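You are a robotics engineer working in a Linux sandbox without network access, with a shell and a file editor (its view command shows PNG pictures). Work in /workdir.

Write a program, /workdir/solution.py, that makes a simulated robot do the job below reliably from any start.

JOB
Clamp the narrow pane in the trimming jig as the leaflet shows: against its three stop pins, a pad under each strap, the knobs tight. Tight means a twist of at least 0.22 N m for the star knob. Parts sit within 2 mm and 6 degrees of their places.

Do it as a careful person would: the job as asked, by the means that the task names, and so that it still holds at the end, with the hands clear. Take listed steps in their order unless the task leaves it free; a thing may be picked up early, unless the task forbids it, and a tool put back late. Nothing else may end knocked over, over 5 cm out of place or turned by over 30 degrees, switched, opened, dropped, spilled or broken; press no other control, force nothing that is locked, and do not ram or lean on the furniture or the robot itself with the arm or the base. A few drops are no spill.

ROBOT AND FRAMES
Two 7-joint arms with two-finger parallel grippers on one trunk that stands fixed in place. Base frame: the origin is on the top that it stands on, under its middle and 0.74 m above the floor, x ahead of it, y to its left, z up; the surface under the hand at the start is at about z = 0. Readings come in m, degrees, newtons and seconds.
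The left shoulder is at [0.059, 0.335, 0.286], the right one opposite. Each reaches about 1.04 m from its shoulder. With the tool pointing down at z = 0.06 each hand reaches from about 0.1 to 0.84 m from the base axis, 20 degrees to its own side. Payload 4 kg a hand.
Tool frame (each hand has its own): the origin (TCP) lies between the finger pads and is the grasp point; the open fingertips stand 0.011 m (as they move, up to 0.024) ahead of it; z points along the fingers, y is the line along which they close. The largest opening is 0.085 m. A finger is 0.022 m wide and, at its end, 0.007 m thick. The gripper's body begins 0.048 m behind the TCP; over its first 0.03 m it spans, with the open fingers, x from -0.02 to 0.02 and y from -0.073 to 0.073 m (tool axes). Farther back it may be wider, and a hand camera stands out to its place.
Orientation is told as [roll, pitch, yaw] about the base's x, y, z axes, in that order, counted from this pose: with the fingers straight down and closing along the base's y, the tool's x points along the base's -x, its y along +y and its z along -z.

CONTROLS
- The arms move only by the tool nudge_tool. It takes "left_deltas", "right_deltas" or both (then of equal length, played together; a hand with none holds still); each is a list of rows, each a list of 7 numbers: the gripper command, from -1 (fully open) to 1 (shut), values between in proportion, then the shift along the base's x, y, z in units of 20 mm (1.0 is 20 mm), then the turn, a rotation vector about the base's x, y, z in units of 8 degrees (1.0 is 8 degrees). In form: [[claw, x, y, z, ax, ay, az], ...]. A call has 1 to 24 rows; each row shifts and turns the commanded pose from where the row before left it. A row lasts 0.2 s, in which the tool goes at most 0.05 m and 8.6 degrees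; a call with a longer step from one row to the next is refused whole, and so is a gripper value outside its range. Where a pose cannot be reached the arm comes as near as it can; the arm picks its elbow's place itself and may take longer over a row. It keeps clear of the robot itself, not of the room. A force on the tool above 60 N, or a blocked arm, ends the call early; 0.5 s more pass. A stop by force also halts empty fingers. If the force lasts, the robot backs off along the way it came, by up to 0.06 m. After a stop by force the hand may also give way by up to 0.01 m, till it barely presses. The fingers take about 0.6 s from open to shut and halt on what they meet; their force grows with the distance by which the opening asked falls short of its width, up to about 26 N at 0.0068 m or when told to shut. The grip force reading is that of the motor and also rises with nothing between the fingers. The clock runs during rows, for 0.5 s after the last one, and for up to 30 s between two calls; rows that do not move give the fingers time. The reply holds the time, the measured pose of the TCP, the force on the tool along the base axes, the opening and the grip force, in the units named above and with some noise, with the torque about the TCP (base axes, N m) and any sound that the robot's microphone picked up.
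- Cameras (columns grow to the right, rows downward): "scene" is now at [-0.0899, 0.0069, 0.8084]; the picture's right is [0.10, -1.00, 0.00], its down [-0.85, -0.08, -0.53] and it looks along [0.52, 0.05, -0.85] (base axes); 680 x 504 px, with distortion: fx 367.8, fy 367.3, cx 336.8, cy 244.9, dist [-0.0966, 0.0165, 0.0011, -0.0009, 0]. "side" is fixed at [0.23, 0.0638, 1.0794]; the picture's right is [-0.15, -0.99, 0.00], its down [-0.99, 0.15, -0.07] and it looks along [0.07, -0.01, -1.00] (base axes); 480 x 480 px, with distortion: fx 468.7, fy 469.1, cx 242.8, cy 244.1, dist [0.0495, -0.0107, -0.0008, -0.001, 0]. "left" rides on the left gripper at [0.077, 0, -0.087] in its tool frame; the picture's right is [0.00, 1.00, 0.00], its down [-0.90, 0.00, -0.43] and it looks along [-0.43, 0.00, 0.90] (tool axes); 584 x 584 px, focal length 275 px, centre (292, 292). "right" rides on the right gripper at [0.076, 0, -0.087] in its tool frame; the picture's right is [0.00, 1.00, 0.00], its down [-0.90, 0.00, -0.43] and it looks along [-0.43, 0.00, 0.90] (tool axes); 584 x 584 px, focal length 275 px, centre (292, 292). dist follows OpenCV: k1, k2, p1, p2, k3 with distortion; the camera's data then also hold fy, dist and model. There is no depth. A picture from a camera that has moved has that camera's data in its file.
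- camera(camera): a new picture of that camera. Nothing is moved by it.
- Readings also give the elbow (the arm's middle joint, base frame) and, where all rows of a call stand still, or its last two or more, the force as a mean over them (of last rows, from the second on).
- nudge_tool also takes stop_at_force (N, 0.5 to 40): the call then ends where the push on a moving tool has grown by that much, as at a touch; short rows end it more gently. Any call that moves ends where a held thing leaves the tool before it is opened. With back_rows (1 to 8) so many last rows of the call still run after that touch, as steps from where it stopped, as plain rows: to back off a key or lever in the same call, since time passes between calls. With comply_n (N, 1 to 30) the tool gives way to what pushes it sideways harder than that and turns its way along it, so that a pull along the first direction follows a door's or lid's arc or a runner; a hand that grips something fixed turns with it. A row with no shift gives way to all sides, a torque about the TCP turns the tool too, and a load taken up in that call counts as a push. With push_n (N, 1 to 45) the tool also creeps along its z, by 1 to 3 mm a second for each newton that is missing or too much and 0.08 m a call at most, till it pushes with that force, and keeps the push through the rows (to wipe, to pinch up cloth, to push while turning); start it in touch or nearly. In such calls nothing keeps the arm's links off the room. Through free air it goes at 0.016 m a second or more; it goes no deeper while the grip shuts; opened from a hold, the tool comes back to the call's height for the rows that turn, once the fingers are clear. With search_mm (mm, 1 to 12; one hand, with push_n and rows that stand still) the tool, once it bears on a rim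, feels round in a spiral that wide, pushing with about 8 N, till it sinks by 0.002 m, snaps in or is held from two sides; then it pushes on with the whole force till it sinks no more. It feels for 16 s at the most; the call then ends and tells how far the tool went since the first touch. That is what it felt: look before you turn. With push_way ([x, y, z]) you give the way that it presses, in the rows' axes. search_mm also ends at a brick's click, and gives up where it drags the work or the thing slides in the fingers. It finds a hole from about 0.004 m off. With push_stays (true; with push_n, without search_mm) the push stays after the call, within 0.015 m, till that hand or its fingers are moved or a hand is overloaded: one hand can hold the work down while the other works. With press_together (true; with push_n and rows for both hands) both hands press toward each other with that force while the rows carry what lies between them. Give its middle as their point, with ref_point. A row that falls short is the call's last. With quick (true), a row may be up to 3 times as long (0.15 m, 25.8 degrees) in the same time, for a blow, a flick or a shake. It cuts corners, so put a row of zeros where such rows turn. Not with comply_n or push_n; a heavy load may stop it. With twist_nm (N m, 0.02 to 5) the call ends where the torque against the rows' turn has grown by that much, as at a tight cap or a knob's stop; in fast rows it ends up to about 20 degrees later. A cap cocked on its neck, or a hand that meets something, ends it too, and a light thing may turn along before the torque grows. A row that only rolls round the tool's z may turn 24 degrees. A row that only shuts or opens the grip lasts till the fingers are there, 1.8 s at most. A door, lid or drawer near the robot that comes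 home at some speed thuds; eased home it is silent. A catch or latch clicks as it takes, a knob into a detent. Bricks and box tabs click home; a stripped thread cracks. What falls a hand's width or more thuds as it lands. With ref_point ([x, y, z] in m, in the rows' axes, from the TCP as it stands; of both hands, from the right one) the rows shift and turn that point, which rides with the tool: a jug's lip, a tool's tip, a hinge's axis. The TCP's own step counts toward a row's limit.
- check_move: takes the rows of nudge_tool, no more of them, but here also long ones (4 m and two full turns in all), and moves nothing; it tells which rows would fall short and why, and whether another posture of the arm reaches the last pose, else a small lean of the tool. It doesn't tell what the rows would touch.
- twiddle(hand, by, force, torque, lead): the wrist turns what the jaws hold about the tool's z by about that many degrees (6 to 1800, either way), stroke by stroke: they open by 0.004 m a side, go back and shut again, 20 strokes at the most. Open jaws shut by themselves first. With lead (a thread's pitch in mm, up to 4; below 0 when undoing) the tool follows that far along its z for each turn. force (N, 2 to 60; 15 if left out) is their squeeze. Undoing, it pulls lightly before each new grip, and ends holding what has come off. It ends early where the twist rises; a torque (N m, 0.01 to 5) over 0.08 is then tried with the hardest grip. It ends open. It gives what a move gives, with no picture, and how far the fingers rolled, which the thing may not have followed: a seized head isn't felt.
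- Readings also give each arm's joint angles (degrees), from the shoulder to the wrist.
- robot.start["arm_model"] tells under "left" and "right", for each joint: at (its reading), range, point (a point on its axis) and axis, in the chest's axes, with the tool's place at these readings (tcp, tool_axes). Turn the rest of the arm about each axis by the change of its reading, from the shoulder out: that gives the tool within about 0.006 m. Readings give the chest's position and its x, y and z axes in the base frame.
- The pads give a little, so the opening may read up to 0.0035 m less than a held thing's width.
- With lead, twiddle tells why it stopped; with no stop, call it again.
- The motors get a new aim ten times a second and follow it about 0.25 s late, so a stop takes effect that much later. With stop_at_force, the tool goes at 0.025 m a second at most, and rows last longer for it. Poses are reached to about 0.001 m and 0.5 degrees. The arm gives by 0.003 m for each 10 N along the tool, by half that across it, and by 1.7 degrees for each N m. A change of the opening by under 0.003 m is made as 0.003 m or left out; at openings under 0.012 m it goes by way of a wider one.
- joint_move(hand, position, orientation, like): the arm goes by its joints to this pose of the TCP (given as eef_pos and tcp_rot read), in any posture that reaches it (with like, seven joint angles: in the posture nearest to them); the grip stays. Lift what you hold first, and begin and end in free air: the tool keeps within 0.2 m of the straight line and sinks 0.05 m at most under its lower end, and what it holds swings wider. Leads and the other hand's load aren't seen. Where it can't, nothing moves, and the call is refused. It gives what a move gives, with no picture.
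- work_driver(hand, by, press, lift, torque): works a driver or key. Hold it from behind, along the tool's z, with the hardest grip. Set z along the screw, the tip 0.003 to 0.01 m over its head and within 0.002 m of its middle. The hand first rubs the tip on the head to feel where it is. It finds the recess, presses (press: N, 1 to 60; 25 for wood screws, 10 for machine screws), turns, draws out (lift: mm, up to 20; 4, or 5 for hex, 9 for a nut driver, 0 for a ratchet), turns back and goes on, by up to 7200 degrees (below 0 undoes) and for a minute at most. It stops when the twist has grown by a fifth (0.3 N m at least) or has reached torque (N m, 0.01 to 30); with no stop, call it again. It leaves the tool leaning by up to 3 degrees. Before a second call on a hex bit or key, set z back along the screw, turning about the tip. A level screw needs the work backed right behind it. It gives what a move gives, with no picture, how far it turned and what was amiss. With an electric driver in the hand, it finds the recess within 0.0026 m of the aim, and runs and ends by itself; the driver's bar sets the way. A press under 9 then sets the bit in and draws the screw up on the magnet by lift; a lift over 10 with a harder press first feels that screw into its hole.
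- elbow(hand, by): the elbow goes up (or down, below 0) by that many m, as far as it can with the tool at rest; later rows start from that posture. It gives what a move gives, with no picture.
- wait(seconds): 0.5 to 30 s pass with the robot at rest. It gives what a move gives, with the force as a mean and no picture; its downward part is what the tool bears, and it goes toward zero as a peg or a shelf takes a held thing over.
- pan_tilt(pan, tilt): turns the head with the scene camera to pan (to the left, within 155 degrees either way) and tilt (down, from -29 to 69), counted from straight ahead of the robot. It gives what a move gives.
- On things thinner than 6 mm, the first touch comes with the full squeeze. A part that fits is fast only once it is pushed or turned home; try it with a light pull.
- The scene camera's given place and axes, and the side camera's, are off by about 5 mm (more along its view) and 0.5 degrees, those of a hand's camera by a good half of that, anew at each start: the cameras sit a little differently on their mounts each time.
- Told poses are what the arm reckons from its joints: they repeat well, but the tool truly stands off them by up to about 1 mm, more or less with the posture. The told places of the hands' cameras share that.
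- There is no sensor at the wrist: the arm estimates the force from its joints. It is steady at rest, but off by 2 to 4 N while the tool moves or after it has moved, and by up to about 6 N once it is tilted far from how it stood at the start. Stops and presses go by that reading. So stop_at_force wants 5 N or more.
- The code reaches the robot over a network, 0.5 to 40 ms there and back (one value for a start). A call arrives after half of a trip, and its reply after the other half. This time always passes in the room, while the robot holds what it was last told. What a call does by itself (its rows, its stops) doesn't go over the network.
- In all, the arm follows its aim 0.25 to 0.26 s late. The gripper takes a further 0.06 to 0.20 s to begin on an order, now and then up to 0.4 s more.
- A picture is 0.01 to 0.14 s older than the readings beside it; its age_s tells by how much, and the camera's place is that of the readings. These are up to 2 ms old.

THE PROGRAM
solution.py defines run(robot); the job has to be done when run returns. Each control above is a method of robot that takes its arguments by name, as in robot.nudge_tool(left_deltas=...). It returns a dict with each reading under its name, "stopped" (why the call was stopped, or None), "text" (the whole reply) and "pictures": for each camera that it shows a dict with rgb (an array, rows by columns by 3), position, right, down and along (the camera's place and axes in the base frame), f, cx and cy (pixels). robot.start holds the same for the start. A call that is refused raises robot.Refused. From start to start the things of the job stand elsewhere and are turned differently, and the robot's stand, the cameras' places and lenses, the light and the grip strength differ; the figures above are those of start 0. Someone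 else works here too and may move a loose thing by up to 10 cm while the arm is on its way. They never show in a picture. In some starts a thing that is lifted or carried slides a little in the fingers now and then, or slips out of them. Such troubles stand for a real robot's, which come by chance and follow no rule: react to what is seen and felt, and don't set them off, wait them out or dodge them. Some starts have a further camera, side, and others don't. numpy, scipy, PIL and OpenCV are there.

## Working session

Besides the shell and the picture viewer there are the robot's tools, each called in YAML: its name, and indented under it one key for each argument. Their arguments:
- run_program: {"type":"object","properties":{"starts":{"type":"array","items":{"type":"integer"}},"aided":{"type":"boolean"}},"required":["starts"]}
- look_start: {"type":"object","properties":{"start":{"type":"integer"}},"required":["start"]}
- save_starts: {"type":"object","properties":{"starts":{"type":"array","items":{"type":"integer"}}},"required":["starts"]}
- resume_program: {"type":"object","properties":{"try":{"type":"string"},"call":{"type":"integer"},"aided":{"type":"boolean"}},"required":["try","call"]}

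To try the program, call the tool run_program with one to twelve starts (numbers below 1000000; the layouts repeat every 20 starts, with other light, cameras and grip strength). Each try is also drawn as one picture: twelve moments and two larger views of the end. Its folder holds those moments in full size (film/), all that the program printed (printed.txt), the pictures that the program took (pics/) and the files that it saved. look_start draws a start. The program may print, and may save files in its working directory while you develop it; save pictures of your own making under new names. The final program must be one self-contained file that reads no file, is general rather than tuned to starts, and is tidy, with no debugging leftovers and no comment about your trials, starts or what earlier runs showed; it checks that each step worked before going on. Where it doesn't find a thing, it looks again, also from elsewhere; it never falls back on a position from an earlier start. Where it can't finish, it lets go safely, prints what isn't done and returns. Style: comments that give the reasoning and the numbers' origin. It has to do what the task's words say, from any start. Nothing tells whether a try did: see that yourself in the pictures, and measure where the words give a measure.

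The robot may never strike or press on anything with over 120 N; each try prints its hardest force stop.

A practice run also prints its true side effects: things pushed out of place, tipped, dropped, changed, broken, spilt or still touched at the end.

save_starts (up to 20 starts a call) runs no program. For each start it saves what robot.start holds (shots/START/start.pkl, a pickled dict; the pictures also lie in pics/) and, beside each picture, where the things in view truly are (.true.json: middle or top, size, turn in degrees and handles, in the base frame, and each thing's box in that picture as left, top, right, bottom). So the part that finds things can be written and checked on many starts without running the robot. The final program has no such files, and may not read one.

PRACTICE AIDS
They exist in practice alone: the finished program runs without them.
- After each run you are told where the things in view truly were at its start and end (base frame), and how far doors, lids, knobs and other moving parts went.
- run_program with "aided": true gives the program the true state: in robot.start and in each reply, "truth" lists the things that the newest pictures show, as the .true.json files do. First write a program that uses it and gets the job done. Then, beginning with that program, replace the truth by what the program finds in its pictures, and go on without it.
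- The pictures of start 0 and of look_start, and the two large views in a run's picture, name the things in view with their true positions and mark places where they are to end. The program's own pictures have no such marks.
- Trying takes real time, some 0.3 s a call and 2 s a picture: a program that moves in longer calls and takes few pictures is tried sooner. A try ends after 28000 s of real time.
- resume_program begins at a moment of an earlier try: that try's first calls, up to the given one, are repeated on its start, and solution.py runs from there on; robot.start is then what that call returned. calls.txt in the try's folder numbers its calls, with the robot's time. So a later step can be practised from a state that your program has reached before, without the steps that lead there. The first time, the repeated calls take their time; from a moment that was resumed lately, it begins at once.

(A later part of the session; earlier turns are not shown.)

```bash
cd /workdir && cat dev/p8_job.py
```

```text
# ----------------------------------------------------------------------------
# The job.
# ----------------------------------------------------------------------------
PASS = 864  # degrees: six strokes on a knob, after which the hand is set anew, as it follows the thread only roughly


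class Job:
    def __init__(self, robot):
        self.robot, self.bench = robot, Bench(robot)
        self.ways = Ways(self.bench)
        self.upset = False  # whether a step broke off, so that a hand may be anywhere
        self.taken = None   # the kind of the part that a hand went for last, till it is put down

    # ---- Finding things ----
    def get_ready(self):
        bench = self.bench
        for hand in bench.hands:
            hand.rise(hand.berth[2] - 15)
        for hand in sorted(bench.hands, key=lambda hand: norm(hand.tool[:3, 3] - hand.berth)):
            self.ways.park(hand)
        bench.jig = None
        for pan in (0, -20, 20):
            view = bench.overview(pan)
            bench.jig = find_jig(view)
            if bench.jig is not None:
                break
        else:
            raise Trouble("the jig isn't to be seen")
        bench.leaflet = find_leaflet(view)
        bench.clutter = find_clutter(view, bench.standing())
        for hand in bench.hands[::-1]:
            if hand.mount is None:
                seen = bench.jig
                self.calibrate(hand)
                view.frame = flat(*(bench.jig - seen)[:2, 3]) @ view.frame
        bench.leaflet = find_leaflet(view)
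        bench.notice(view)

    def calibrate(self, hand):
        """A hand's camera sits some 3 mm and 0.3 degrees off its told place.  Seen with the wrist
        at four turns, the jig stays put only under the camera's true place."""
        bench, traces, tools = self.bench, [], []
        rolls = np.array([135, 45, -45, -135]) * np.sign(hand.roll or 1)
        self.ways.go(*self.ways.overhead([hand], apply(bench.jig, (0, 0, 135)), roll=rolls[0]))
        for roll in rolls:
            hand.glide(hand.aim @ flat(0, 0, 0, roll - hand.roll))
            view = bench.look(hand)
            moves = plane_moves(bench.jig, (20, 1.5), (20, 1.5), (2, 0.7))
            guesses = (best_move(view, JIG, raised(bench.jig, dz), moves)[0] for dz in (-5, 0, 5))
            T, quality = max((fit([view], JIG, T, (5, 5, 5, 1, 1, 1), reaches=(5, 3, 2, 1.2, 1)) for T in guesses),
                             key=lambda found: found[1])
            print("      cal view", T[:3, 3].round(1), round(quality, 2), hand.joints)  # dev
            if quality > 0.5:
                traces.append(Trace(view, JIG, T).match(1))
                tools.append(hand.tool)
                bench.jig = flat(*T[:2, 3], PLATE, heading(T[:, 0]))
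        if len(traces) < 3:
            raise Trouble(f"the {hand.side} camera didn't see the jig well enough")

        def poses(x):
            return inv(tools[0]) @ traces[0].view.frame @ pose(x[:3], x[3:6]), bench.jig @ flat(x[6], x[7], 0, x[8])

        def misfit(x):
            mount, jig = poses(x)
            return np.concatenate([trace.misfit(inv(tool @ mount) @ jig) for tool, trace in zip(tools, traces)])

        x, weight = np.zeros(9), np.concatenate([trace.weight * trace.trust for trace in traces])
        for scale in (20, 3, 0.5, 0.5):
            x = robust_step(misfit, weight, x, (4, 4, 4, 0.5, 0.5, 0.5, 9, 9, 3), scale)
        print("   cal", hand.side, np.r_[poses(x)[0][:3, 3], turn_of(poses(x)[0])].round(3), np.median(np.abs(misfit(x))).round(2), np.r_[poses(x)[1][:3, 3], heading(poses(x)[1][:, 0])].round(3))  # dev
        if np.median(np.abs(misfit(x))) > 0.6:
            raise Trouble(f"the {hand.side} camera's views of the jig don't agree")
        hand.mount, bench.jig = poses(x)

    def look_round(self, hand, wanted):
        """Open the hand, which frees its camera's view, and take in what lies under it."""
        if hand.asked < OPEN:
            hand.grip(OPEN)
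        else:
            hand.glide(hand.aim)
        view = self.bench.look(hand)
        self.bench.notice(view, wanted)
        return view

    def search(self, kind):
        """Look for a missing part: over the jig, from the head, then from the hands all over the bench."""
        bench, missing = self.bench, self.bench.missing(kind)
        x, y = bench.jig[:2, 3]
        places = [(x, y + dy, 250) for dy in (250, -250, 500, -500)] + [(180, y + dy, 250) for dy in (150, -150)]
        round_jig = [(x + dx, y + dy, 150) for dx in (-50, 70) for dy in (-100, 100)]
        for where in [(x, y, 200), 0, 30, -30, *places, *round_jig]:
            if np.ndim(where):
                try:
                    hand, T, joints = self.ways.overhead(bench.hands, where)
                except Trouble:
                    continue
                self.ways.go(hand, T, joints)
                self.look_round(hand, kind)
            else:
                for hand in bench.hands:
                    self.ways.park(hand)
                bench.notice(bench.overview(where))
            if bench.missing(kind) < missing:
                return
        raise Trouble(f"a {kind.name} is nowhere to be seen")

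    def inspect(self, seats):
        """Measure parts in the jig from several sides, till each has been seen to sit right.
        One that never does counts as loose again, or as lost if it wasn't found at all."""
        bench, doubtful, found = self.bench, set(seats), {}
        middle = np.mean([seat.pose[:2, 3] for seat in seats], 0)
        for yaws in ((0, 30, -30), (180, 150, 210), (90, 60, 120), (270, 240, 300)):
            hand, T, joints = self.ways.overhead(bench.hands, apply(bench.jig, (*middle, 125)), yaws)
            self.ways.go(hand, T, joints)
            hand.grip(OPEN)
            view = bench.look(hand)
            for seat, there in bench.judge(view).items():
                found[seat] = there or found.get(seat, False)
                if seat.good:
                    doubtful.discard(seat)
            if not doubtful:
                return
        for seat in doubtful & set(found):
            seat.misplaced = True
            if not found[seat]:
                bench.remove(seat.thing)
        bench.notice(view)

    # ---- Handling ----
    def fetch(self, things, seat):
        """Take one of some things to a seat (with none, out of the way), or a step nearer to that."""
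        thing, stance, view = self.approach(things, seat)
        self.taken = thing.kind
        if stance.drag is None:
            self.pick(thing, stance, view)
            self.put(stance.hand, seat)
        else:
            self.drag(thing, stance)
        self.taken = None

    def approach(self, things, seat):
        """Bring a hand over one of some things, and plan anew from what it sees there, till the plan stands."""
        bench, hand, view = self.bench, None, None
        for _ in range(6):
            thing, stance = self.choose(things, seat)
            if stance.hand is hand and is_over(hand, stance.tool):
                return thing, stance, view
            hand = stance.hand
            print("   pick", thing.kind.name, thing.rest.name, thing.middle.round(), hand.side, "lean %.0f cost %.1f spare %d" % (lean_of(stance.tool), stance.cost, stance.spare), stance.drag)  # dev
            self.ways.go(hand, backed(stance.tool, HOVER), stance.joints)
            view = self.look_round(hand, thing.kind)
            if thing not in bench.seated():
                things = sorted(bench.loose(thing.kind), key=lambda other: norm(other.middle - thing.middle))
        raise Trouble(f"the {thing.kind.name} doesn't stay where it was seen")

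    def drag(self, thing, stance):
        """The rubber of the fingertips holds better on a part than the part does on the bench."""
        hand = stance.hand
        hand.grip(0)
        hand.glide(raised(stance.tool, 6), stop_at_force=10)
        hand.move(raised(stance.tool, -2), step=4, stop_at_force=TOUCH)
        print("      pressed", (hand.tool - stance.tool)[:3, 3].round(1), hand.reading("wrist_force"))  # dev
        hand.shift(stance.drag, step=3, push_n=7, push_way=[0, 0, -1], stop_at_force=20)
        print("      dragged", (hand.tool - stance.tool)[:3, 3].round(1), hand.reading("wrist_force"))  # dev
        self.bench.remove(thing)
        hand.rise(110)
        self.look_round(hand, thing.kind)

    def pick(self, thing, stance, high):
        """Take up a thing that the hand has just seen in the view high."""
        bench, hand, kind, grasp = self.bench, stance.hand, thing.kind, inv(stance.tool) @ thing.T
        hand.grip(stance.width + stance.spare)
        hand.glide(backed(stance.tool, 25), stop_at_force=10)
        # A second picture from just above it gives its height too, and shows that it is still there.
        views, others = [high, bench.look(hand)], bench.standing(thing)
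        T = thing.T  # dev
        thing.refit(views, others, 0.5)
        if thing.quality < 0.5 and thing not in bench.seated():
            thing.askew = True
            thing.refit(views, others)
        print("      two views", (thing.T - T)[:3, 3].round(2), round(thing.quality, 2), thing.T[:3, 3].round(1), round(heading(thing.T[:, 0]), 1), "ASKEW %.0f" % angle_between(thing.T[:3, 2], EZ) if thing.askew else "")  # dev
        if thing.quality < 0.5:
            bench.remove(thing)
            raise Trouble(f"the {kind.name} isn't where it seemed to be")
        truer = right_way_up(thing, views, others) if kind is STRAP else thing
        if truer is not thing:
            bench.remove(thing)
            bench.things.append(truer)
            raise Trouble("the strap lies the other way up than it seemed")
        target = thing.T @ inv(grasp)
        if thing.askew:
            target = min((tool for tool, _, _ in grips_on(thing)), default=target,
                         key=lambda tool: norm((tool - target)[:3, 3]) + norm(turn_of(tool @ inv(target))))
            hand.glide(backed(target, 25), stop_at_force=10)
        hand.glide(target, stop_at_force=TOUCH + 2)
        hand.settle(target, (0, 0, tip_reach(stance.width)), 0.6)
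        hand.grip(0)
        hand.glide(hand.aim)
        print("      gripped", hand.opening, hand.reading("wrist_force"))  # dev
        bench.remove(thing)
        if abs(hand.opening - stance.width) > 4:
            raise Trouble(f"the {hand.side} hand missed the {kind.name}")
        hand.load, hand.grasp, hand.width = thing, inv(hand.tool) @ thing.T, hand.opening
        hand.rise(OVER_JIG if bench.on_jig(thing.middle, 30) else CARRY + 4)
        self.check_load(hand)

    def choose(self, things, seat):
        """The first of some things that a hand can get at, and how."""
        if not things:
            raise Trouble("the part is no longer where it was")
        for plan, thing in itertools.product((Planner.pick, Planner.drag), things):
            stance = plan(Planner(self.ways, thing, seat))
            if stance:
                return thing, stance
        raise Trouble(f"no hand can get at the {things[0].kind.name}")

    def check_load(self, hand):
        """See how the load sits in the fingers.  Returns the picture, and whether it has slid.
        One picture hardly tells a shift along its line of sight, so the load is taken to have
        stayed, or else to have sunk straight down, unless another pose fits plainly better."""
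        shape = hand.load.kind.shape

        def measure(view, grasp, across=0, down=0, turn=0):
            tips = flat(*apply(hand.tool, (0, 0, tip_reach(hand.width) - 5)), heading(hand.tool[:, 1]) - 90)
            moves = plane_moves(tips @ pose(turn=(90, 0, 0)), (across, 0.8), (down, 0.8), (turn, 2))
            T, _ = best_move(view, shape, hand.tool @ grasp, moves, blur=1.0)
            T, quality = fit([view], shape, T, (across / 4, 0.5, 1.5, 0, turn / 4, 0.5), tips, reaches=(2, 1.2, 1))
            print("      load", across, down, turn, (inv(tips) @ T @ inv(hand.tool @ hand.grasp) @ tips)[:3, 3].round(2), turn_of(inv(tips) @ T @ inv(hand.tool @ hand.grasp) @ tips).round(1), round(quality, 2))  # dev
            return quality, inv(hand.tool) @ T

        view = self.bench.look(hand)
        options = [measure(view, hand.grasp, *leeway) for leeway in ((0, 0, 0), (0, 15, 0), (10, 15, 24))]
        qualities, grasps = np.array([quality for quality, _ in options]), [grasp for _, grasp in options]
        doubts = np.array([0, 0.08, 0.16])
        if (qualities - doubts).argmax():
            # What lies behind the load may feign its edges, but not from two places.
            hand.glide(raised(hand.aim, 15))
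            view = self.bench.look(hand)
            qualities = (qualities + [measure(view, grasp)[0] for grasp in grasps]) / 2
        best = (qualities - doubts).argmax()
        if best: print("      SLID", best)  # dev
        if qualities[best] < 0.4:
            raise Trouble(f"the {hand.load.kind.name} isn't seen well in the hand")
        hand.grasp = grasps[best]
        return view, best > 0

    def put(self, hand, seat):
        """Put the load into a seat if there is one and the grip suits it, else onto the bench."""
        bench, thing = self.bench, hand.load
        for _ in range(3):
            stance, seated = Planner(self.ways, thing, seat).put(hand)
            print("   put", thing.kind.name, "in " + seat.name if seated else "on the bench", stance.tool[:3, 3].round(), "lean %.0f cost %.1f spare %d" % (lean_of(stance.tool), stance.cost, stance.spare))  # dev
            goal = stance.tool @ hand.grasp
            self.ways.go(hand, raised(stance.tool, OVER_JIG - goal[2, 3] if seated else CARRY + 4), stance.joints)
            hand.glide(hand.aim)
            if not seated or not self.check_load(hand)[1]:
                break
        if seated:
            goal = raised(goal, -seat.drop)
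            self.insert(hand, seat, inv(bench.jig) @ goal)
        else:
            # It may have slid down in the fingers; the touch ends the way in any case.
            hand.glide(raised(stance.tool, 15), stop_at_force=10)
            hand.move(raised(stance.tool, -1), step=4, stop_at_force=TOUCH)
        hand.load = None
        hand.grip(hand.width + min(stance.spare, 8))
        if abs(hand.aim[2, 1]) > 0.2:  # the part leans on the lower finger, which is drawn out from under it
            hand.glide(backed(hand.aim, 30))
        hand.rise(110)
        if seated:
            hand.grip(OPEN)
            seat.thing, seat.misplaced = Thing(thing.kind, thing.kind.rests[0], goal, 1.0, 0.0), False
            seat.puts += 1
            bench.judge(bench.look(hand))
        else:
            self.look_round(hand, thing.kind)

    def insert(self, hand, seat, goal):
        """Lower the load to a pose (jig's frame), all but the last bit, which it drops."""
        bench = self.bench
        # The pane comes down clear of the pins and is then slid against them.
        aside = np.array([2.5, -2.5, 0]) * (seat.kind is PANE)
        goal = pose(aside) @ goal
        hand.glide(raised(bench.jig @ goal @ inv(hand.grasp), seat.entry + 8), stop_at_force=10)
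        jig = bench.refit_jig(self.check_load(hand)[0])
        target = jig @ goal @ inv(hand.grasp)
        hand.glide(raised(target, seat.entry + 2.5), stop_at_force=TOUCH + 2)
        hand.settle(raised(target, seat.entry + 2.5), hand.grasp[:3, 3])

        def lower():
            hand.shift((0, 0, target[2, 3] + seat.drop - hand.tool[2, 3]), step=4, stop_at_force=TOUCH + 1)
            print("      lowered", (apply(hand.tool, hand.grasp[:3, 3]) - apply(target, hand.grasp[:3, 3])).round(2), hand.reading("wrist_force"))  # dev
            return hand.tool[2, 3] - target[2, 3]

        height = lower()
        if seat.kind in (PIN, STRAP, KNOB) and height > seat.entry - 2.5:
            # It stands on the rim of its hole, or on the end of its stud.
            hand.move(hand.aim, still=2, push_n=10, search_mm=3, push_way=[0, 0, -1])
            print("      searched", (apply(hand.tool, hand.grasp[:3, 3]) - apply(target, hand.grasp[:3, 3])).round(2), hand.reading("wrist_force"))  # dev
            height = hand.tool[2, 3] - target[2, 3]
            if height > seat.drop + 2:
                height = lower()
        # Half way in is enough for a pin or a knob: it slides on when the fingers let it go.
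        if height > (seat.entry * 0.55 if seat.kind in (PIN, KNOB) else 4):
            raise Trouble(f"the {seat.name} stands {height:.0f} mm too high")
        if seat.kind is PAD:
            # Nothing guides a pad, so it is set right once more where it is let go.
            hand.settle(raised(target, max(height, seat.drop)), hand.grasp[:3, 3], 0.3)
            print("      settled", (apply(hand.tool, hand.grasp[:3, 3]) - apply(target, hand.grasp[:3, 3])).round(2), hand.reading("wrist_force"))  # dev
        if seat.kind is PANE:
            # 0.7 mm more than the way aside: the pins stand 0.3 mm off, and the arm gives.
            hand.shift(jig[:3, :3] @ aside * -1.28 + 0.6 * EZ * (height > seat.drop + 0.7), step=1, stop_at_force=10)
            hand.shift((0, 0, -1.2))
            print("      against", (apply(hand.tool, hand.grasp[:3, 3]) - apply(target, hand.grasp[:3, 3])).round(2), hand.reading("wrist_force"))  # dev

    def gauge(self, hand, seat):
        """How high a knob stands on its stud, and the jig as this hand sees it."""
        bench = self.bench
        view = bench.look(hand)
        jig = bench.refit_jig(view)
        T = jig @ seat.pose
        moves = np.array([T @ flat(0, 0, z - THREAD, turn) @ inv(T)
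                          for z in np.arange(STRAP_TOP - 2, STUD_TOP, 0.5) for turn in range(0, 60, 4)])
        T, quality = fit([view], KNOB.shape, best_move(view, KNOB.shape, T, moves, blur=1.0)[0], (0.05, 0.05, 3, 0, 0, 10), reaches=(2, 1.2, 1))
        print("      gauge", (inv(jig @ seat.pose) @ T)[:2, 3].round(2), round(T[2, 3] - jig[2, 3], 2), round(quality, 2))  # dev
        if quality < 0.45:
            seat.good = False
            raise Trouble(f"the {seat.name} isn't seen on its stud")
        seat.thing.T = bench.jig @ inv(jig) @ T
        return T[2, 3] - jig[2, 3], jig

    def tighten(self, seat):
        """Run a knob down its stud till it turns no further, and see that it then bears on the strap.
        Clamped pads creep, so no knob is drawn tight before both are within a pass of that."""
        bench, grip = self.bench, KNOB.grips[0]
        above = grip.point[2] - grip.bite + tip_reach(grip.width)
        near = STRAP_TOP + PASS / 360 * PITCH + 0.3
        others_near = all(other.height and other.height < near for other in bench.seats if other.kind is KNOB and other is not seat)
        # The wrist's strokes run 144 degrees from here, about the middle of its range.
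        hand, hover, joints = self.ways.overhead(bench.hands, apply(bench.jig @ seat.pose, (0, 0, above + 30)), roll=-72)
        before, twist, stalls = np.inf, 0, []  # stalls are the twists met since the knob last sank
        for _ in range(10):
            self.ways.go(hand, hover, joints)
            hand.grip(grip.width + 16)
            seat.height, jig = self.gauge(hand, seat)
            stalls = stalls + [twist] if seat.height > before - 0.6 else [twist] * bool(twist)
            # The first stop may come 10 degrees early, so a second one is waited for.  A weak grip
            # slips instead, yet gains some 2 degrees with each stroke, so it gets a third pass.
            if stalls.count(TWIST) == 2 or len(stalls) == 3:
                break
            if seat.height < near <= before < np.inf and not (stalls or others_near):
                hand.rise(130)
                return
            T = pose(apply(jig, (*seat.pose[:2, 3], seat.height + above)) - hover[:3, 3]) @ hover
            hand.glide(T, stop_at_force=10)
            hand.settle(T, (0, 0, 0), 0.5)
            before, twist = seat.height, hand.twiddle(*((PASS / 2, 60) if stalls else (PASS, 15)))
            hand.shift((0, 0, hover[2, 3] - hand.aim[2, 3]))
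        if seat.height > STRAP_TOP + 2 or not stalls:
            raise Trouble(f"the {seat.name} doesn't come down on its strap")
        seat.twist = max(stalls)
        hand.rise(130)

    # ---- The steps ----
    def advance(self, seat):
        """Do the next thing that a seat needs."""
        bench, obstacles = self.bench, self.bench.in_the_way(seat)
        if seat.thing and not (seat.good or seat.misplaced):
            self.inspect([seat])
        elif obstacles:
            wanted = len(obstacles) == 1 and obstacles[0].kind is seat.kind and not seat.thing
            self.fetch(obstacles[:1], seat if wanted else None)
        elif seat.good:
            self.tighten(seat)
        elif seat.thing:
            self.fetch([seat.thing], seat)
        else:
            if not bench.loose(seat.kind):
                self.search(seat.kind)
            self.fetch(bench.loose(seat.kind), seat)

    def recover(self):
        """After a step broke off: get clear, put down what is still held, and look at what happened.
        A part that fell is found first, since it may lie in the way of the next step."""
        bench = self.bench
        for hand in bench.hands:
            if hand.load or not hand.is_parked:
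                hand.call("wait", seconds=1.0)
                hand.aim = hand.tool
                if not hand.load and hand.asked < hand.opening - 1:
                    hand.grip(hand.opening + 8)
                hand.rise(OVER_JIG if hand.load else 130)
                if hand.load:
                    self.put(hand, None)
                else:
                    bench.judge(self.look_round(hand, self.taken))
        kind, self.taken = self.taken, None
        if kind and bench.missing(kind) > 0:
            self.search(kind)

    def work(self):
        bench, ready, troubles = self.bench, False, 0
        # Fifteen steps do the job when all goes well.
        for _ in range(80):
            seat = bench.next_seat()
            print("== %s t=%.0f" % (seat and seat.name, bench.readings["t"]))  # dev
            try:
                if not ready:
                    self.get_ready()
                    ready, self.upset = True, False
                elif self.upset:
                    self.recover()
                    self.upset = False
                elif seat:
                    self.advance(seat)
                else:
                    self.inspect(bench.seats)
                    if not bench.next_seat():
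                        return
            except (Trouble, self.robot.Refused) as trouble:
                print(f"Trouble: {trouble}.")
                self.upset, troubles = True, troubles + 1
                if troubles > 20:
                    return

    def finish(self):
        """Leave the hands empty and clear, and tell how the job stands."""
        for hand in self.bench.hands:
            try:
                if hand.load:
                    hand.aim = hand.tool
                    hand.move(raised(hand.aim, -hand.aim[2, 3]), stop_at_force=TOUCH)
                    hand.load = None
                    hand.grip(hand.opening + 8)
                hand.rise(130)
                self.ways.park(hand)
            except (Trouble, self.robot.Refused) as trouble:
                print(f"Trouble: {trouble}.")
        left = [seat.name + " (not tight)" * seat.good for seat in self.bench.seats
                if not seat.good or (seat.kind is KNOB and (seat.twist or 0) < TIGHT)]
        print("Not done: " + ", ".join(left) + "." if left else "The pane is clamped.")


def run(robot):
    job = Job(robot)
    job.work()
    job.finish()
```

```bash
cd /workdir && cat dev/p6_world.py
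```

```text
# ----------------------------------------------------------------------------
# The bench as it was last seen.
# ----------------------------------------------------------------------------
class Seat:
    """A part's place in the jig.  entry is the height over it at which the part first meets
    the jig, drop the height at which it is let go, and under are the seats that it covers."""

    def __init__(self, name, kind, place, turns, entry, drop, under=()):
        self.name, self.kind, self.pose, self.turns = name, kind, flat(*place), turns
        self.entry, self.drop, self.under = entry, drop, under
        self.thing = None       # the part that is in or near it
        self.good = False       # whether that part was last seen to sit right
        self.misplaced = False  # whether it was seen from several sides not to
        self.puts = 0           # how often a part was put there
        self.height = None      # for a knob that is being screwed down, how high it stands,
        self.twist = None       # and the twist at which it would turn no further
        # A pad creeps 0.5 to 1 mm towards the stud under its strap, so it is put down short of its place.
        self.aim = self.pose @ flat(-0.5 * (kind is PAD), 0)

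    def off(self, T, place):
        """How far a part at T is from a place (jig's frame), as a share of the job's 2 mm and 6 degrees."""
        if self.kind is PANE:
            return max(PANE.shape.placed(T)[0].gap(np.c_[HOLES, [5.0] * 3]).max() - 9, 0) / 2
        local, period = inv(place) @ T, self.kind.rests[0].period
        turn = abs(wrap(heading(local[:, 0]), period)) if period >= 180 else 0
        return max(norm(local[:2, 3]) / 2, turn / 6)

    def holds(self, T, covered):
        """Whether a part at T sits right.  Pins, straps and knobs are held in place by their holes.
        The pane and the pads may yet creep, and are measured within 0.4 mm, so they get only
        half of the leeway for as long as it is easy to put them in again."""
        if self.kind in (PANE, PAD) and not (self.good or covered) and self.puts < 3:
            return self.off(T, self.aim) < 0.5
        return self.off(T, self.pose) < 0.95


def leaflet_steps():
    """The seats in the order of the leaflet."""
    sides = ("left", "right")
    pins = [Seat(f"{name} stop pin", PIN, (*hole, -SHANK), range(0, 360, 30), SHANK, 2.0)
            for name, hole in zip(("end", "left", "right"), HOLES)]
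    pane = Seat("pane", PANE, (0, 0, 0), (0, 180), 20, 0.6)
    pads = [Seat(f"{side} pad", PAD, (0, y, GLASS), (0, 180), 0, 1.0, [pane]) for side, (_, y) in zip(sides, STUDS)]
    straps = [Seat(f"{side} strap", STRAP, (*stud, HEEL), (0,), STUD_TOP - HEEL, 1.2, [pane, pad])
              for side, stud, pad in zip(sides, STUDS, pads)]
    knobs = [Seat(f"{side} star knob", KNOB, (*stud, THREAD), range(0, 360, 30), STUD_TOP - THREAD, 0, [strap, *strap.under])
             for side, stud, strap in zip(sides, STUDS, straps)]
    return [*pins, pane, *pads, *straps, *knobs]


class Bench:
    def __init__(self, robot):
        self.robot = robot
        self.readings = dict(robot.start)
        self.hands = [Hand(side, robot, self.readings) for side in ("left", "right")]
        self.jig = self.leaflet = None
        self.seats = leaflet_steps()
        self.clutter, self.things = [], []  # things are the loose parts

    def other(self, hand):
        return self.hands[hand is self.hands[0]]

    def surroundings(self):
        return (LEAFLET.placed(self.leaflet) if self.leaflet is not None else []) + self.clutter

    def seated(self):
        return [seat.thing for seat in self.seats if seat.thing]

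    def standing(self, but=None):
        """The solids of all that stands on the bench."""
        return ((JIG.placed(self.jig) if self.jig is not None else []) + self.surroundings()
                + [solid for thing in self.things + self.seated() if thing is not but for solid in thing.solids])

    def on_jig(self, point, margin=0.0):
        return JIG.solids[0].gap(apply(inv(self.jig), point) * (1, 1, 0) - 10 * EZ) < margin

    def loose(self, kind):
        """The loose parts of a kind, the surest first."""
        return sorted((thing for thing in self.things if thing.kind is kind), key=lambda thing: -thing.quality - thing.score)

    def missing(self, kind):
        """How many of the parts of a kind that the job needs are nowhere known."""
        return sum(seat.kind is kind and not seat.thing for seat in self.seats) - len(self.loose(kind))

    def in_the_way(self, seat):
        """What has to go before a seat is worked on: loose parts on the jig, and parts that cover it; the topmost first."""
        strays = [thing for thing in self.things if thing.kind is not BLOCK and self.on_jig(thing.middle)]
        return sorted(strays + [cover.thing for cover in self.covers(seat)], key=lambda thing: -thing.middle[2])

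    def remove(self, thing):
        self.things = [other for other in self.things if other is not thing]
        for seat in self.seats:
            if seat.thing is thing:
                seat.thing, seat.good, seat.height, seat.twist = None, False, None, None

    def covers(self, seat):
        """The seats whose parts lie over a seat."""
        return [other for other in self.seats if other.thing and seat in other.under]

    def next_seat(self):
        """The first seat whose part isn't right; once all are, the highest knob that isn't tight.
        What is under a knob that has been screwed on stays as it is."""
        fixed = [under for seat in self.seats if seat.height for under in seat.under]
        open_seats = [seat for seat in self.seats if (seat.kind is KNOB or not seat.good) and seat.twist is None and seat not in fixed]
        return min(open_seats, key=lambda seat: (seat.good, -(seat.height or STUD_TOP)), default=None)

    def floors(self, kind, rest, point):
        """The heights on which a part may stand at a point."""
        if self.on_jig(point):
            # One that slips out of the fingers just over its seat falls into it.
            seats = [seat for seat in self.seats if seat.kind is kind and rest is kind.rests[0] and not seat.thing
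                     and norm((apply(inv(self.jig @ seat.pose), point))[:2]) < 20]
            return list({PLATE, *(PLATE + seat.pose[2, 3] for seat in seats),
                         *(PLATE + GLASS for seat in self.seats if seat.kind is PANE and seat.thing)})
        for block in self.loose(BLOCK):
            local = apply(inv(block.T), point) * (1, 1, 0)
            if rest is PIN.rests[0] and min(norm(local - y * EY) for y in BLOCK_HOLES) < 14:
                return [20 - SHANK]
            if not kind.grey and BLOCK.shape.solids[0].gap(local + 10 * EZ) < 0:
                return [0.0, 20.0]
        return [0.0]

    def look(self, hand=None):
        """A picture from a hand's camera, or from the head's."""
        name = hand.side if hand else "scene"
        blockers = list(TRUNK)
        for each in self.hands:
            if each is hand:
                blockers += [solid.moved(hand.tool) for solid in finger_solids(round(hand.opening)) + [PALM]]
                blockers.append(hand.arm.column)
            else:
                blockers += each.solids()
        view = View(self.robot.camera(camera=name)["pictures"][name], blockers)
        if hand and hand.mount is not None:
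            view.frame = hand.tool @ hand.mount
        return view

    def overview(self, pan):
        """A picture from the head, whose error of place is taken out by the jig, once that is known."""
        self.readings.update(self.robot.pan_tilt(pan=pan, tilt=62))
        view = self.look()
        if self.jig is not None:
            hiding = [solid for thing in self.seated() for solid in thing.solids]
            T, _ = best_move(view, JIG, self.jig, plane_moves(self.jig, (15, 2), (15, 2), (1, 1)), hiding)
            T, quality = fit([view], JIG, T, (5, 5, 0, 0, 0, 1), others=hiding)
            if quality > 0.4:
                view.frame = self.jig @ inv(T) @ view.frame
        return view

    def notice(self, view, wanted=None):
        """Bring the loose things that a picture takes in up to date, taking more pains over the wanted kind."""
        bases, seated = JIG.placed(self.jig), [solid for thing in self.seated() for solid in thing.solids]
        known = self.surroundings() + [solid for hand in self.hands for solid in hand.load_solids()]
        top = view.covered([PLATE_TOP.moved(self.jig)]) & ~view.covered(bases[1:] + seated + view.blockers)
        bare = bare_plate(view, top)
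        for kind in KINDS:
            taken = view.covered(view.blockers + known + [solid for thing in self.seated() if thing.kind is kind for solid in thing.solids])
            if kind.grey:
                taken |= view.covered(bases + seated) & ~top
            taken = cv2.dilate(taken.astype(np.uint8), np.ones((3 + 2 * kind.grey,) * 2, np.uint8)) > 0
            others = known + bases + seated
            found = find_parts(view, kind, taken, view.covered(bases), bare, others, self.floors, kind is wanted)
            found = [thing for thing in found if self.credible(thing)]
            for old in self.loose(kind):
                leeway = 0.03 * (old.distance + norm(old.middle - view.eye))
                twin = min(found, key=lambda thing: norm(thing.middle - old.middle), default=None)
                apart = norm(twin.middle - old.middle) if twin else np.inf
                if apart < leeway / 2 and old.distance < 0.6 * twin.distance:
                    found.remove(twin)  # the earlier, nearer sight of it is the better one
                elif apart < 10 + leeway:
                    self.remove(old)
                elif self.plainly_shows(view, old, others):
                    # A shadow or a neighbour may spoil its patch of colour while its edges still show.
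                    old.refit([view], others)
                    if old.quality < 0.75:
                        self.remove(old)
            self.things += found
            (bases if kind is BLOCK else known).extend(solid for thing in self.loose(kind) for solid in thing.solids)
        print("      things:", "; ".join("%s%s%s %s %.2f/%.2f" % (t.kind.name, "" if t.rest is t.kind.rests[0] else " " + t.rest.name.upper(), " ASKEW" * t.askew, t.middle.round(), t.score, t.quality) for t in self.things))  # dev

    def credible(self, thing):
        """True parts mostly fit their edges with a quality over 0.7, look-alikes under 0.6.  Less
        will do with a good patch of colour, or where an earlier picture showed the part too."""
        if any(norm(old.middle - thing.middle) < 6 for old in self.loose(thing.kind)):
            return thing.quality > 0.55
        return thing.quality > (0.7 if thing.askew else np.clip(1.3 - thing.score, 0.5, 0.75))

    @staticmethod
    def plainly_shows(view, thing, others):
        """Whether a picture would have shown a thing well, if it were still there."""
        outline = apply(thing.ground, np.vstack(patch(thing.rest.half, thing.rest.height, 4)))
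        sight = thing.middle - view.eye
        return norm(sight[:2]) < view.eye[2] and norm(sight) < 1.5 * thing.distance + 150 and view.sees(outline, others).mean() > 0.8

    def refit_jig(self, view):
        """The jig as a hand sees it from where it is, which takes out the arm's own error."""
        hiding = [solid for thing in self.things + self.seated() for solid in thing.solids]
        hiding += [solid for hand in self.hands for solid in hand.load_solids()]
        T, quality = fit([view], JIG, self.jig, (1, 1, 0.3, 0, 0, 0.2), others=hiding)
        print("      jig", (T[:3, 3] - self.jig[:3, 3]).round(2), round(heading(T[:, 0]), 2), round(quality, 2))  # dev
        return T if quality > 0.25 else self.jig

    def judge(self, view):
        """Measure the seated parts that a picture shows well enough.  Returns, for each of
        their seats, whether the part was found there at all."""
        to_jig, found = self.jig @ inv(self.refit_jig(view)), {}
        view.frame = to_jig @ view.frame
        for seat in self.seats:
            if seat.thing:
                shape, T, others = seat.kind.shape, seat.thing.T, self.standing(seat.thing)
                bare, trace = Trace(view, shape, T), Trace(view, shape, T, others)
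                if bare.weight.sum() < 0.7 * bare.possible or trace.weight.sum() < 0.3 * bare.possible:
                    continue
                turn = 6 * (seat.kind is not PIN)
                spread = (2, 2, 2 * (seat.kind is KNOB), 0, 0, turn)
                T, quality = fit([view], shape, T, spread, others=others, reaches=(2, 1.2, 1))
                if quality < 0.7:
                    wider, _ = best_move(view, shape, T, plane_moves(T, (7, 0.7), (7, 0.7), (2 * turn, 1.5)), others, 1.0)
                    T, quality = max((T, quality + 0.05), fit([view], shape, wider, spread, others=others, reaches=(2, 1.2, 1)),
                                     key=lambda option: option[1])
                if quality < 0.5 and self.covers(seat):
                    continue  # in the shadow of what lies on it, which is judged in its turn
                found[seat] = quality > 0.5
                if found[seat]:
                    seat.thing.T = T
                seat.good = found[seat] and seat.holds(inv(self.jig) @ T, self.covers(seat))
                print("      judge %s %s %.1f q%.2f off %.2f" % (seat.name, (inv(self.jig @ seat.pose) @ T)[:3, 3].round(1), heading((inv(self.jig) @ T)[:, 0]), quality, seat.off(inv(self.jig) @ T, seat.pose)), "" if seat.good else "NOT GOOD")  # dev
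        return found


# ----------------------------------------------------------------------------
# Postures, and ways across the bench.
# ----------------------------------------------------------------------------
SWINGS = np.array([15.0, 5, 25, 35, 50, -5, -15, -25, -40])
CARRY = 55.0  # fingers and loads travel this high: 15 mm over a pin that stands in its block


class Ways:
    def __init__(self, bench):
        self.bench = bench

    def room(self, hand, joints, tools, other_arm, fingers=True):
        """The least gap of an arm, in a row of postures, to the robot's other parts and the leaflet."""
        elbows, wrists, _ = hand.arm.chain(joints)
        shares = np.linspace(0, 1, 8)[:, None, None]
        links = np.vstack([(elbows + shares * (wrists - elbows)).reshape(-1, 3),
                           (elbows + 0.6 * shares * (hand.arm.shoulder - elbows)).reshape(-1, 3)])
        solids = hand_solids(min(hand.opening, 60)) if fingers else [PALM] + WRIST
        skin = np.vstack([solid.points for solid in solids] + [solid.wire[::3] for solid in WRIST])
        skin = (skin @ tools[:, :3, :3].transpose(0, 2, 1) + tools[:, None, :3, 3]).reshape(-1, 3)
        low, high = np.minimum(skin.min(0), links.min(0)) - 100, np.maximum(skin.max(0), links.max(0)) + 100
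        body = [solid for solid in TRUNK + other_arm if (solid.low < high).all() and (solid.high > low).all()]
        if self.bench.leaflet is not None:
            body += LEAFLET.placed(self.bench.leaflet)
        gaps = [min(solid.gap(links).min() - LINK, solid.gap(skin).min()) for solid in body]
        return min(gaps + [hand.arm.column.gap(skin).min(), links[:, 2].min() - LINK - CARRY])

    def posture(self, hand, *targets):
        """The easiest posture at the first of some tool poses that also serves for the others,
        with the other arm parked, and its cost; (None, inf) where there is none.  At the others
        the fingers are at their work, and it is for the caller to see to their room."""
        options, other = [], self.bench.other(hand)
        other_arm, targets = other.parked or other.solids(), np.array(targets)
        for flipped in (False, True):
            sets = np.array([hand.arm.solve(T, SWINGS, flipped) for T in targets])
            cost = np.max([hand.arm.strain(joints) for joints in sets], 0) + np.abs(SWINGS - 15) / 40
            cost[np.abs(sets - sets[0]).max((0, 2)) > 60] = np.inf
            options += zip(cost, sets.transpose(1, 0, 2))
        for cost, joints in sorted(options, key=lambda option: option[0])[:4]:
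            if cost < np.inf:
                room = min(self.room(hand, joints[k:k + 1], targets[k:k + 1], other_arm, k == 0) for k in range(len(targets)))
                # The leaflet's place and the arm's model are each good to 8 mm.
                if room > 15:
                    return joints[0], cost + max(40 - room, 0) / 10
        return None, np.inf

    @staticmethod
    def hops(hand, target, joints, vias):
        """Poses and postures along straight legs, close enough that moving by the joints
        keeps near the line.  The last joint turns evenly, so it never has to pass its end."""
        start = hand.tool
        line = [start[:3, 3], *vias, target[:3, 3]]
        tilting = angle_between(start[:3, 2], target[:3, 2]) / (len(line) - 1)
        places = [a + (b - a) * k / count for a, b in zip(line, line[1:])
                  for count in [int(max(norm(b - a) / 170, tilting / 35)) + 1] for k in range(1, count + 1)]
        hops = [(start, hand.joints)]
        for k, place in enumerate(places[:-1]):
            wish = hops[-1][1] + (joints - hops[-1][1]) / (len(places) - k)
            axis = unit(start[:3, 2] + (k + 1) / len(places) * (target[:3, 2] - start[:3, 2]))
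            T = pose(place, angle_between(-EZ, axis) * unit(np.cross(-EZ, axis))) @ DOWN
            sets = np.vstack([hand.arm.solve(T, SWINGS, flipped) for flipped in (False, True)])
            sets[:, 6] = wish[6]
            cost = hand.arm.strain(sets) + np.abs(sets - wish).sum(1) / 40
            if cost.min() == np.inf:
                return None
            T[:3, :3] = hand.arm.chain(sets[cost.argmin()])[2][0, :3, :3]
            hops.append((T, sets[cost.argmin()]))
        return hops + [(target, joints)]

    def is_free(self, hand, hops, room):
        """Whether the hand, its load and the arm pass everything on these hops, the arm with so much room."""
        path, tools = [], []
        for (Ta, a), (Tb, b) in zip(hops, hops[1:]):
            shares = np.linspace(0, 1, int(norm(Tb[:3, 3] - Ta[:3, 3]) / 12 + np.abs(b - a).max() / 8) + 2)[:, None]
            joints = a + shares * (b - a)
            T = hand.arm.chain(joints)[2]
            T[:, :3, 3] += (1 - shares) * (Ta[:3, 3] - T[0, :3, 3]) + shares * (Tb[:3, 3] - T[-1, :3, 3])
            path.append(joints)
            tools.append(T)
        path, tools = np.vstack(path), np.vstack(tools)
        skin = [solid.wire[::2] for solid in hand_solids(hand.opening)]
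        if hand.load:
            skin += [solid.wire for solid in hand.load.kind.shape.placed(hand.grasp)]
        skin = np.vstack(skin) @ tools[:, :3, :3].transpose(0, 2, 1) + tools[:, None, :3, 3]
        # The ends are where they are; the way between may not come nearer than they do.
        if skin[..., 2].min() < min(CARRY - 5, skin[[0, -1], :, 2].min() - 2):
            return False
        low = skin[skin[..., 2] < 105]
        for solid in self.bench.standing():
            near = low[((low > solid.low - 12) & (low < solid.high + 12)).all(1)]
            if len(near) and solid.gap(near).min() < min(12, solid.gap(skin[[0, -1]]).min() - 1):
                return False
        other_arm = self.bench.other(hand).solids()
        return self.room(hand, path, tools, other_arm) > min(room, self.room(hand, path[[0, -1]], tools[[0, -1]], other_arm) - 5)

    def travel(self, hand, target, joints):
        """Take a hand through free air to a pose, by the shortest and lowest way that is free."""
        a, b = hand.tool[:3, 3], target[:3, 3]
        level = max(a[2], b[2])
        ways = [[]] + [[(a + b) / 2 * (1, 1, 0) + z * EZ] for z in (level + 15, level + 45)]
        ways += [[np.r_[a[:2], z], np.r_[b[:2], z]] for z in (level + 15, level + 45)]
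        ways += [[np.array([x, y, z])] for x in (220.0, 320, 420) for y in np.arange(-700.0, 701, 100) for z in (level + 10, level + 90)]
        ways += [[np.r_[a[:2], z], *via, np.r_[b[:2], z]] for z in (230, 350)
                 for via in [[]] + [[np.array([380, y, z])] for y in (-400, 0, 400)]]
        # A leaning hand may have to back out from beside the leaflet first, or to come in there last.
        out, back = [a - 100 * hand.tool[:3, 2]], [b - 100 * target[:3, 2]]
        ways += [out, back, out + back]
        ways.sort(key=lambda vias: np.linalg.norm(np.diff([a, *vias, b], axis=0), axis=1).sum() + 40 * len(vias))
        for room, vias in itertools.product((30, 14), ways):
            hops = self.hops(hand, target, joints, vias)
            if hops and self.is_free(hand, hops, room):
                try:
                    for hop in hops[1:]:
                        hand.hop(*hop)
                    return
                except self.bench.robot.Refused:
                    print("      REFUSED", hop[0][:3, 3].round(), hop[1].round())  # dev
                    continue  # the robot knows its body better; another way may suit it
        raise Trouble(f"the {hand.side} arm found no free way to {b.round()}")

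    def go(self, hand, target, joints):
        """Travel with the other arm out of the way."""
        self.park(self.bench.other(hand))
        self.travel(hand, target, joints)

    def effort(self, hand, joints):
        """A cost for getting into a posture, more if the arms have to change over."""
        return np.abs(joints - hand.joints).sum() / 400 + (not self.bench.other(hand).is_parked)

    def overhead(self, hands, place, yaws=range(0, 360, 30), roll=None):
        """The easiest downward pose at a place, as (hand, pose, posture); roll sets the last joint."""
        options = []
        for hand, yaw in itertools.product(hands, yaws):
            T = flat(*place, yaw) @ DOWN
            joints, cost = self.posture(hand, T)
            if joints is not None:
                if roll is not None:
                    sign = hand.arm.signs[6]
                    T, joints = T @ flat(0, 0, 0, roll - sign * joints[6]), np.r_[joints[:6], sign * roll]
                options.append((cost + self.effort(hand, joints), hand, T, joints))
        if not options:
            raise Trouble(f"no hand reaches over {np.round(place)}")
        return min(options, key=lambda option: option[0])[1:]

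    def park(self, hand):
        if not hand.is_parked:
            self.travel(*self.overhead([hand], hand.berth))
        hand.parked = hand.solids()
```

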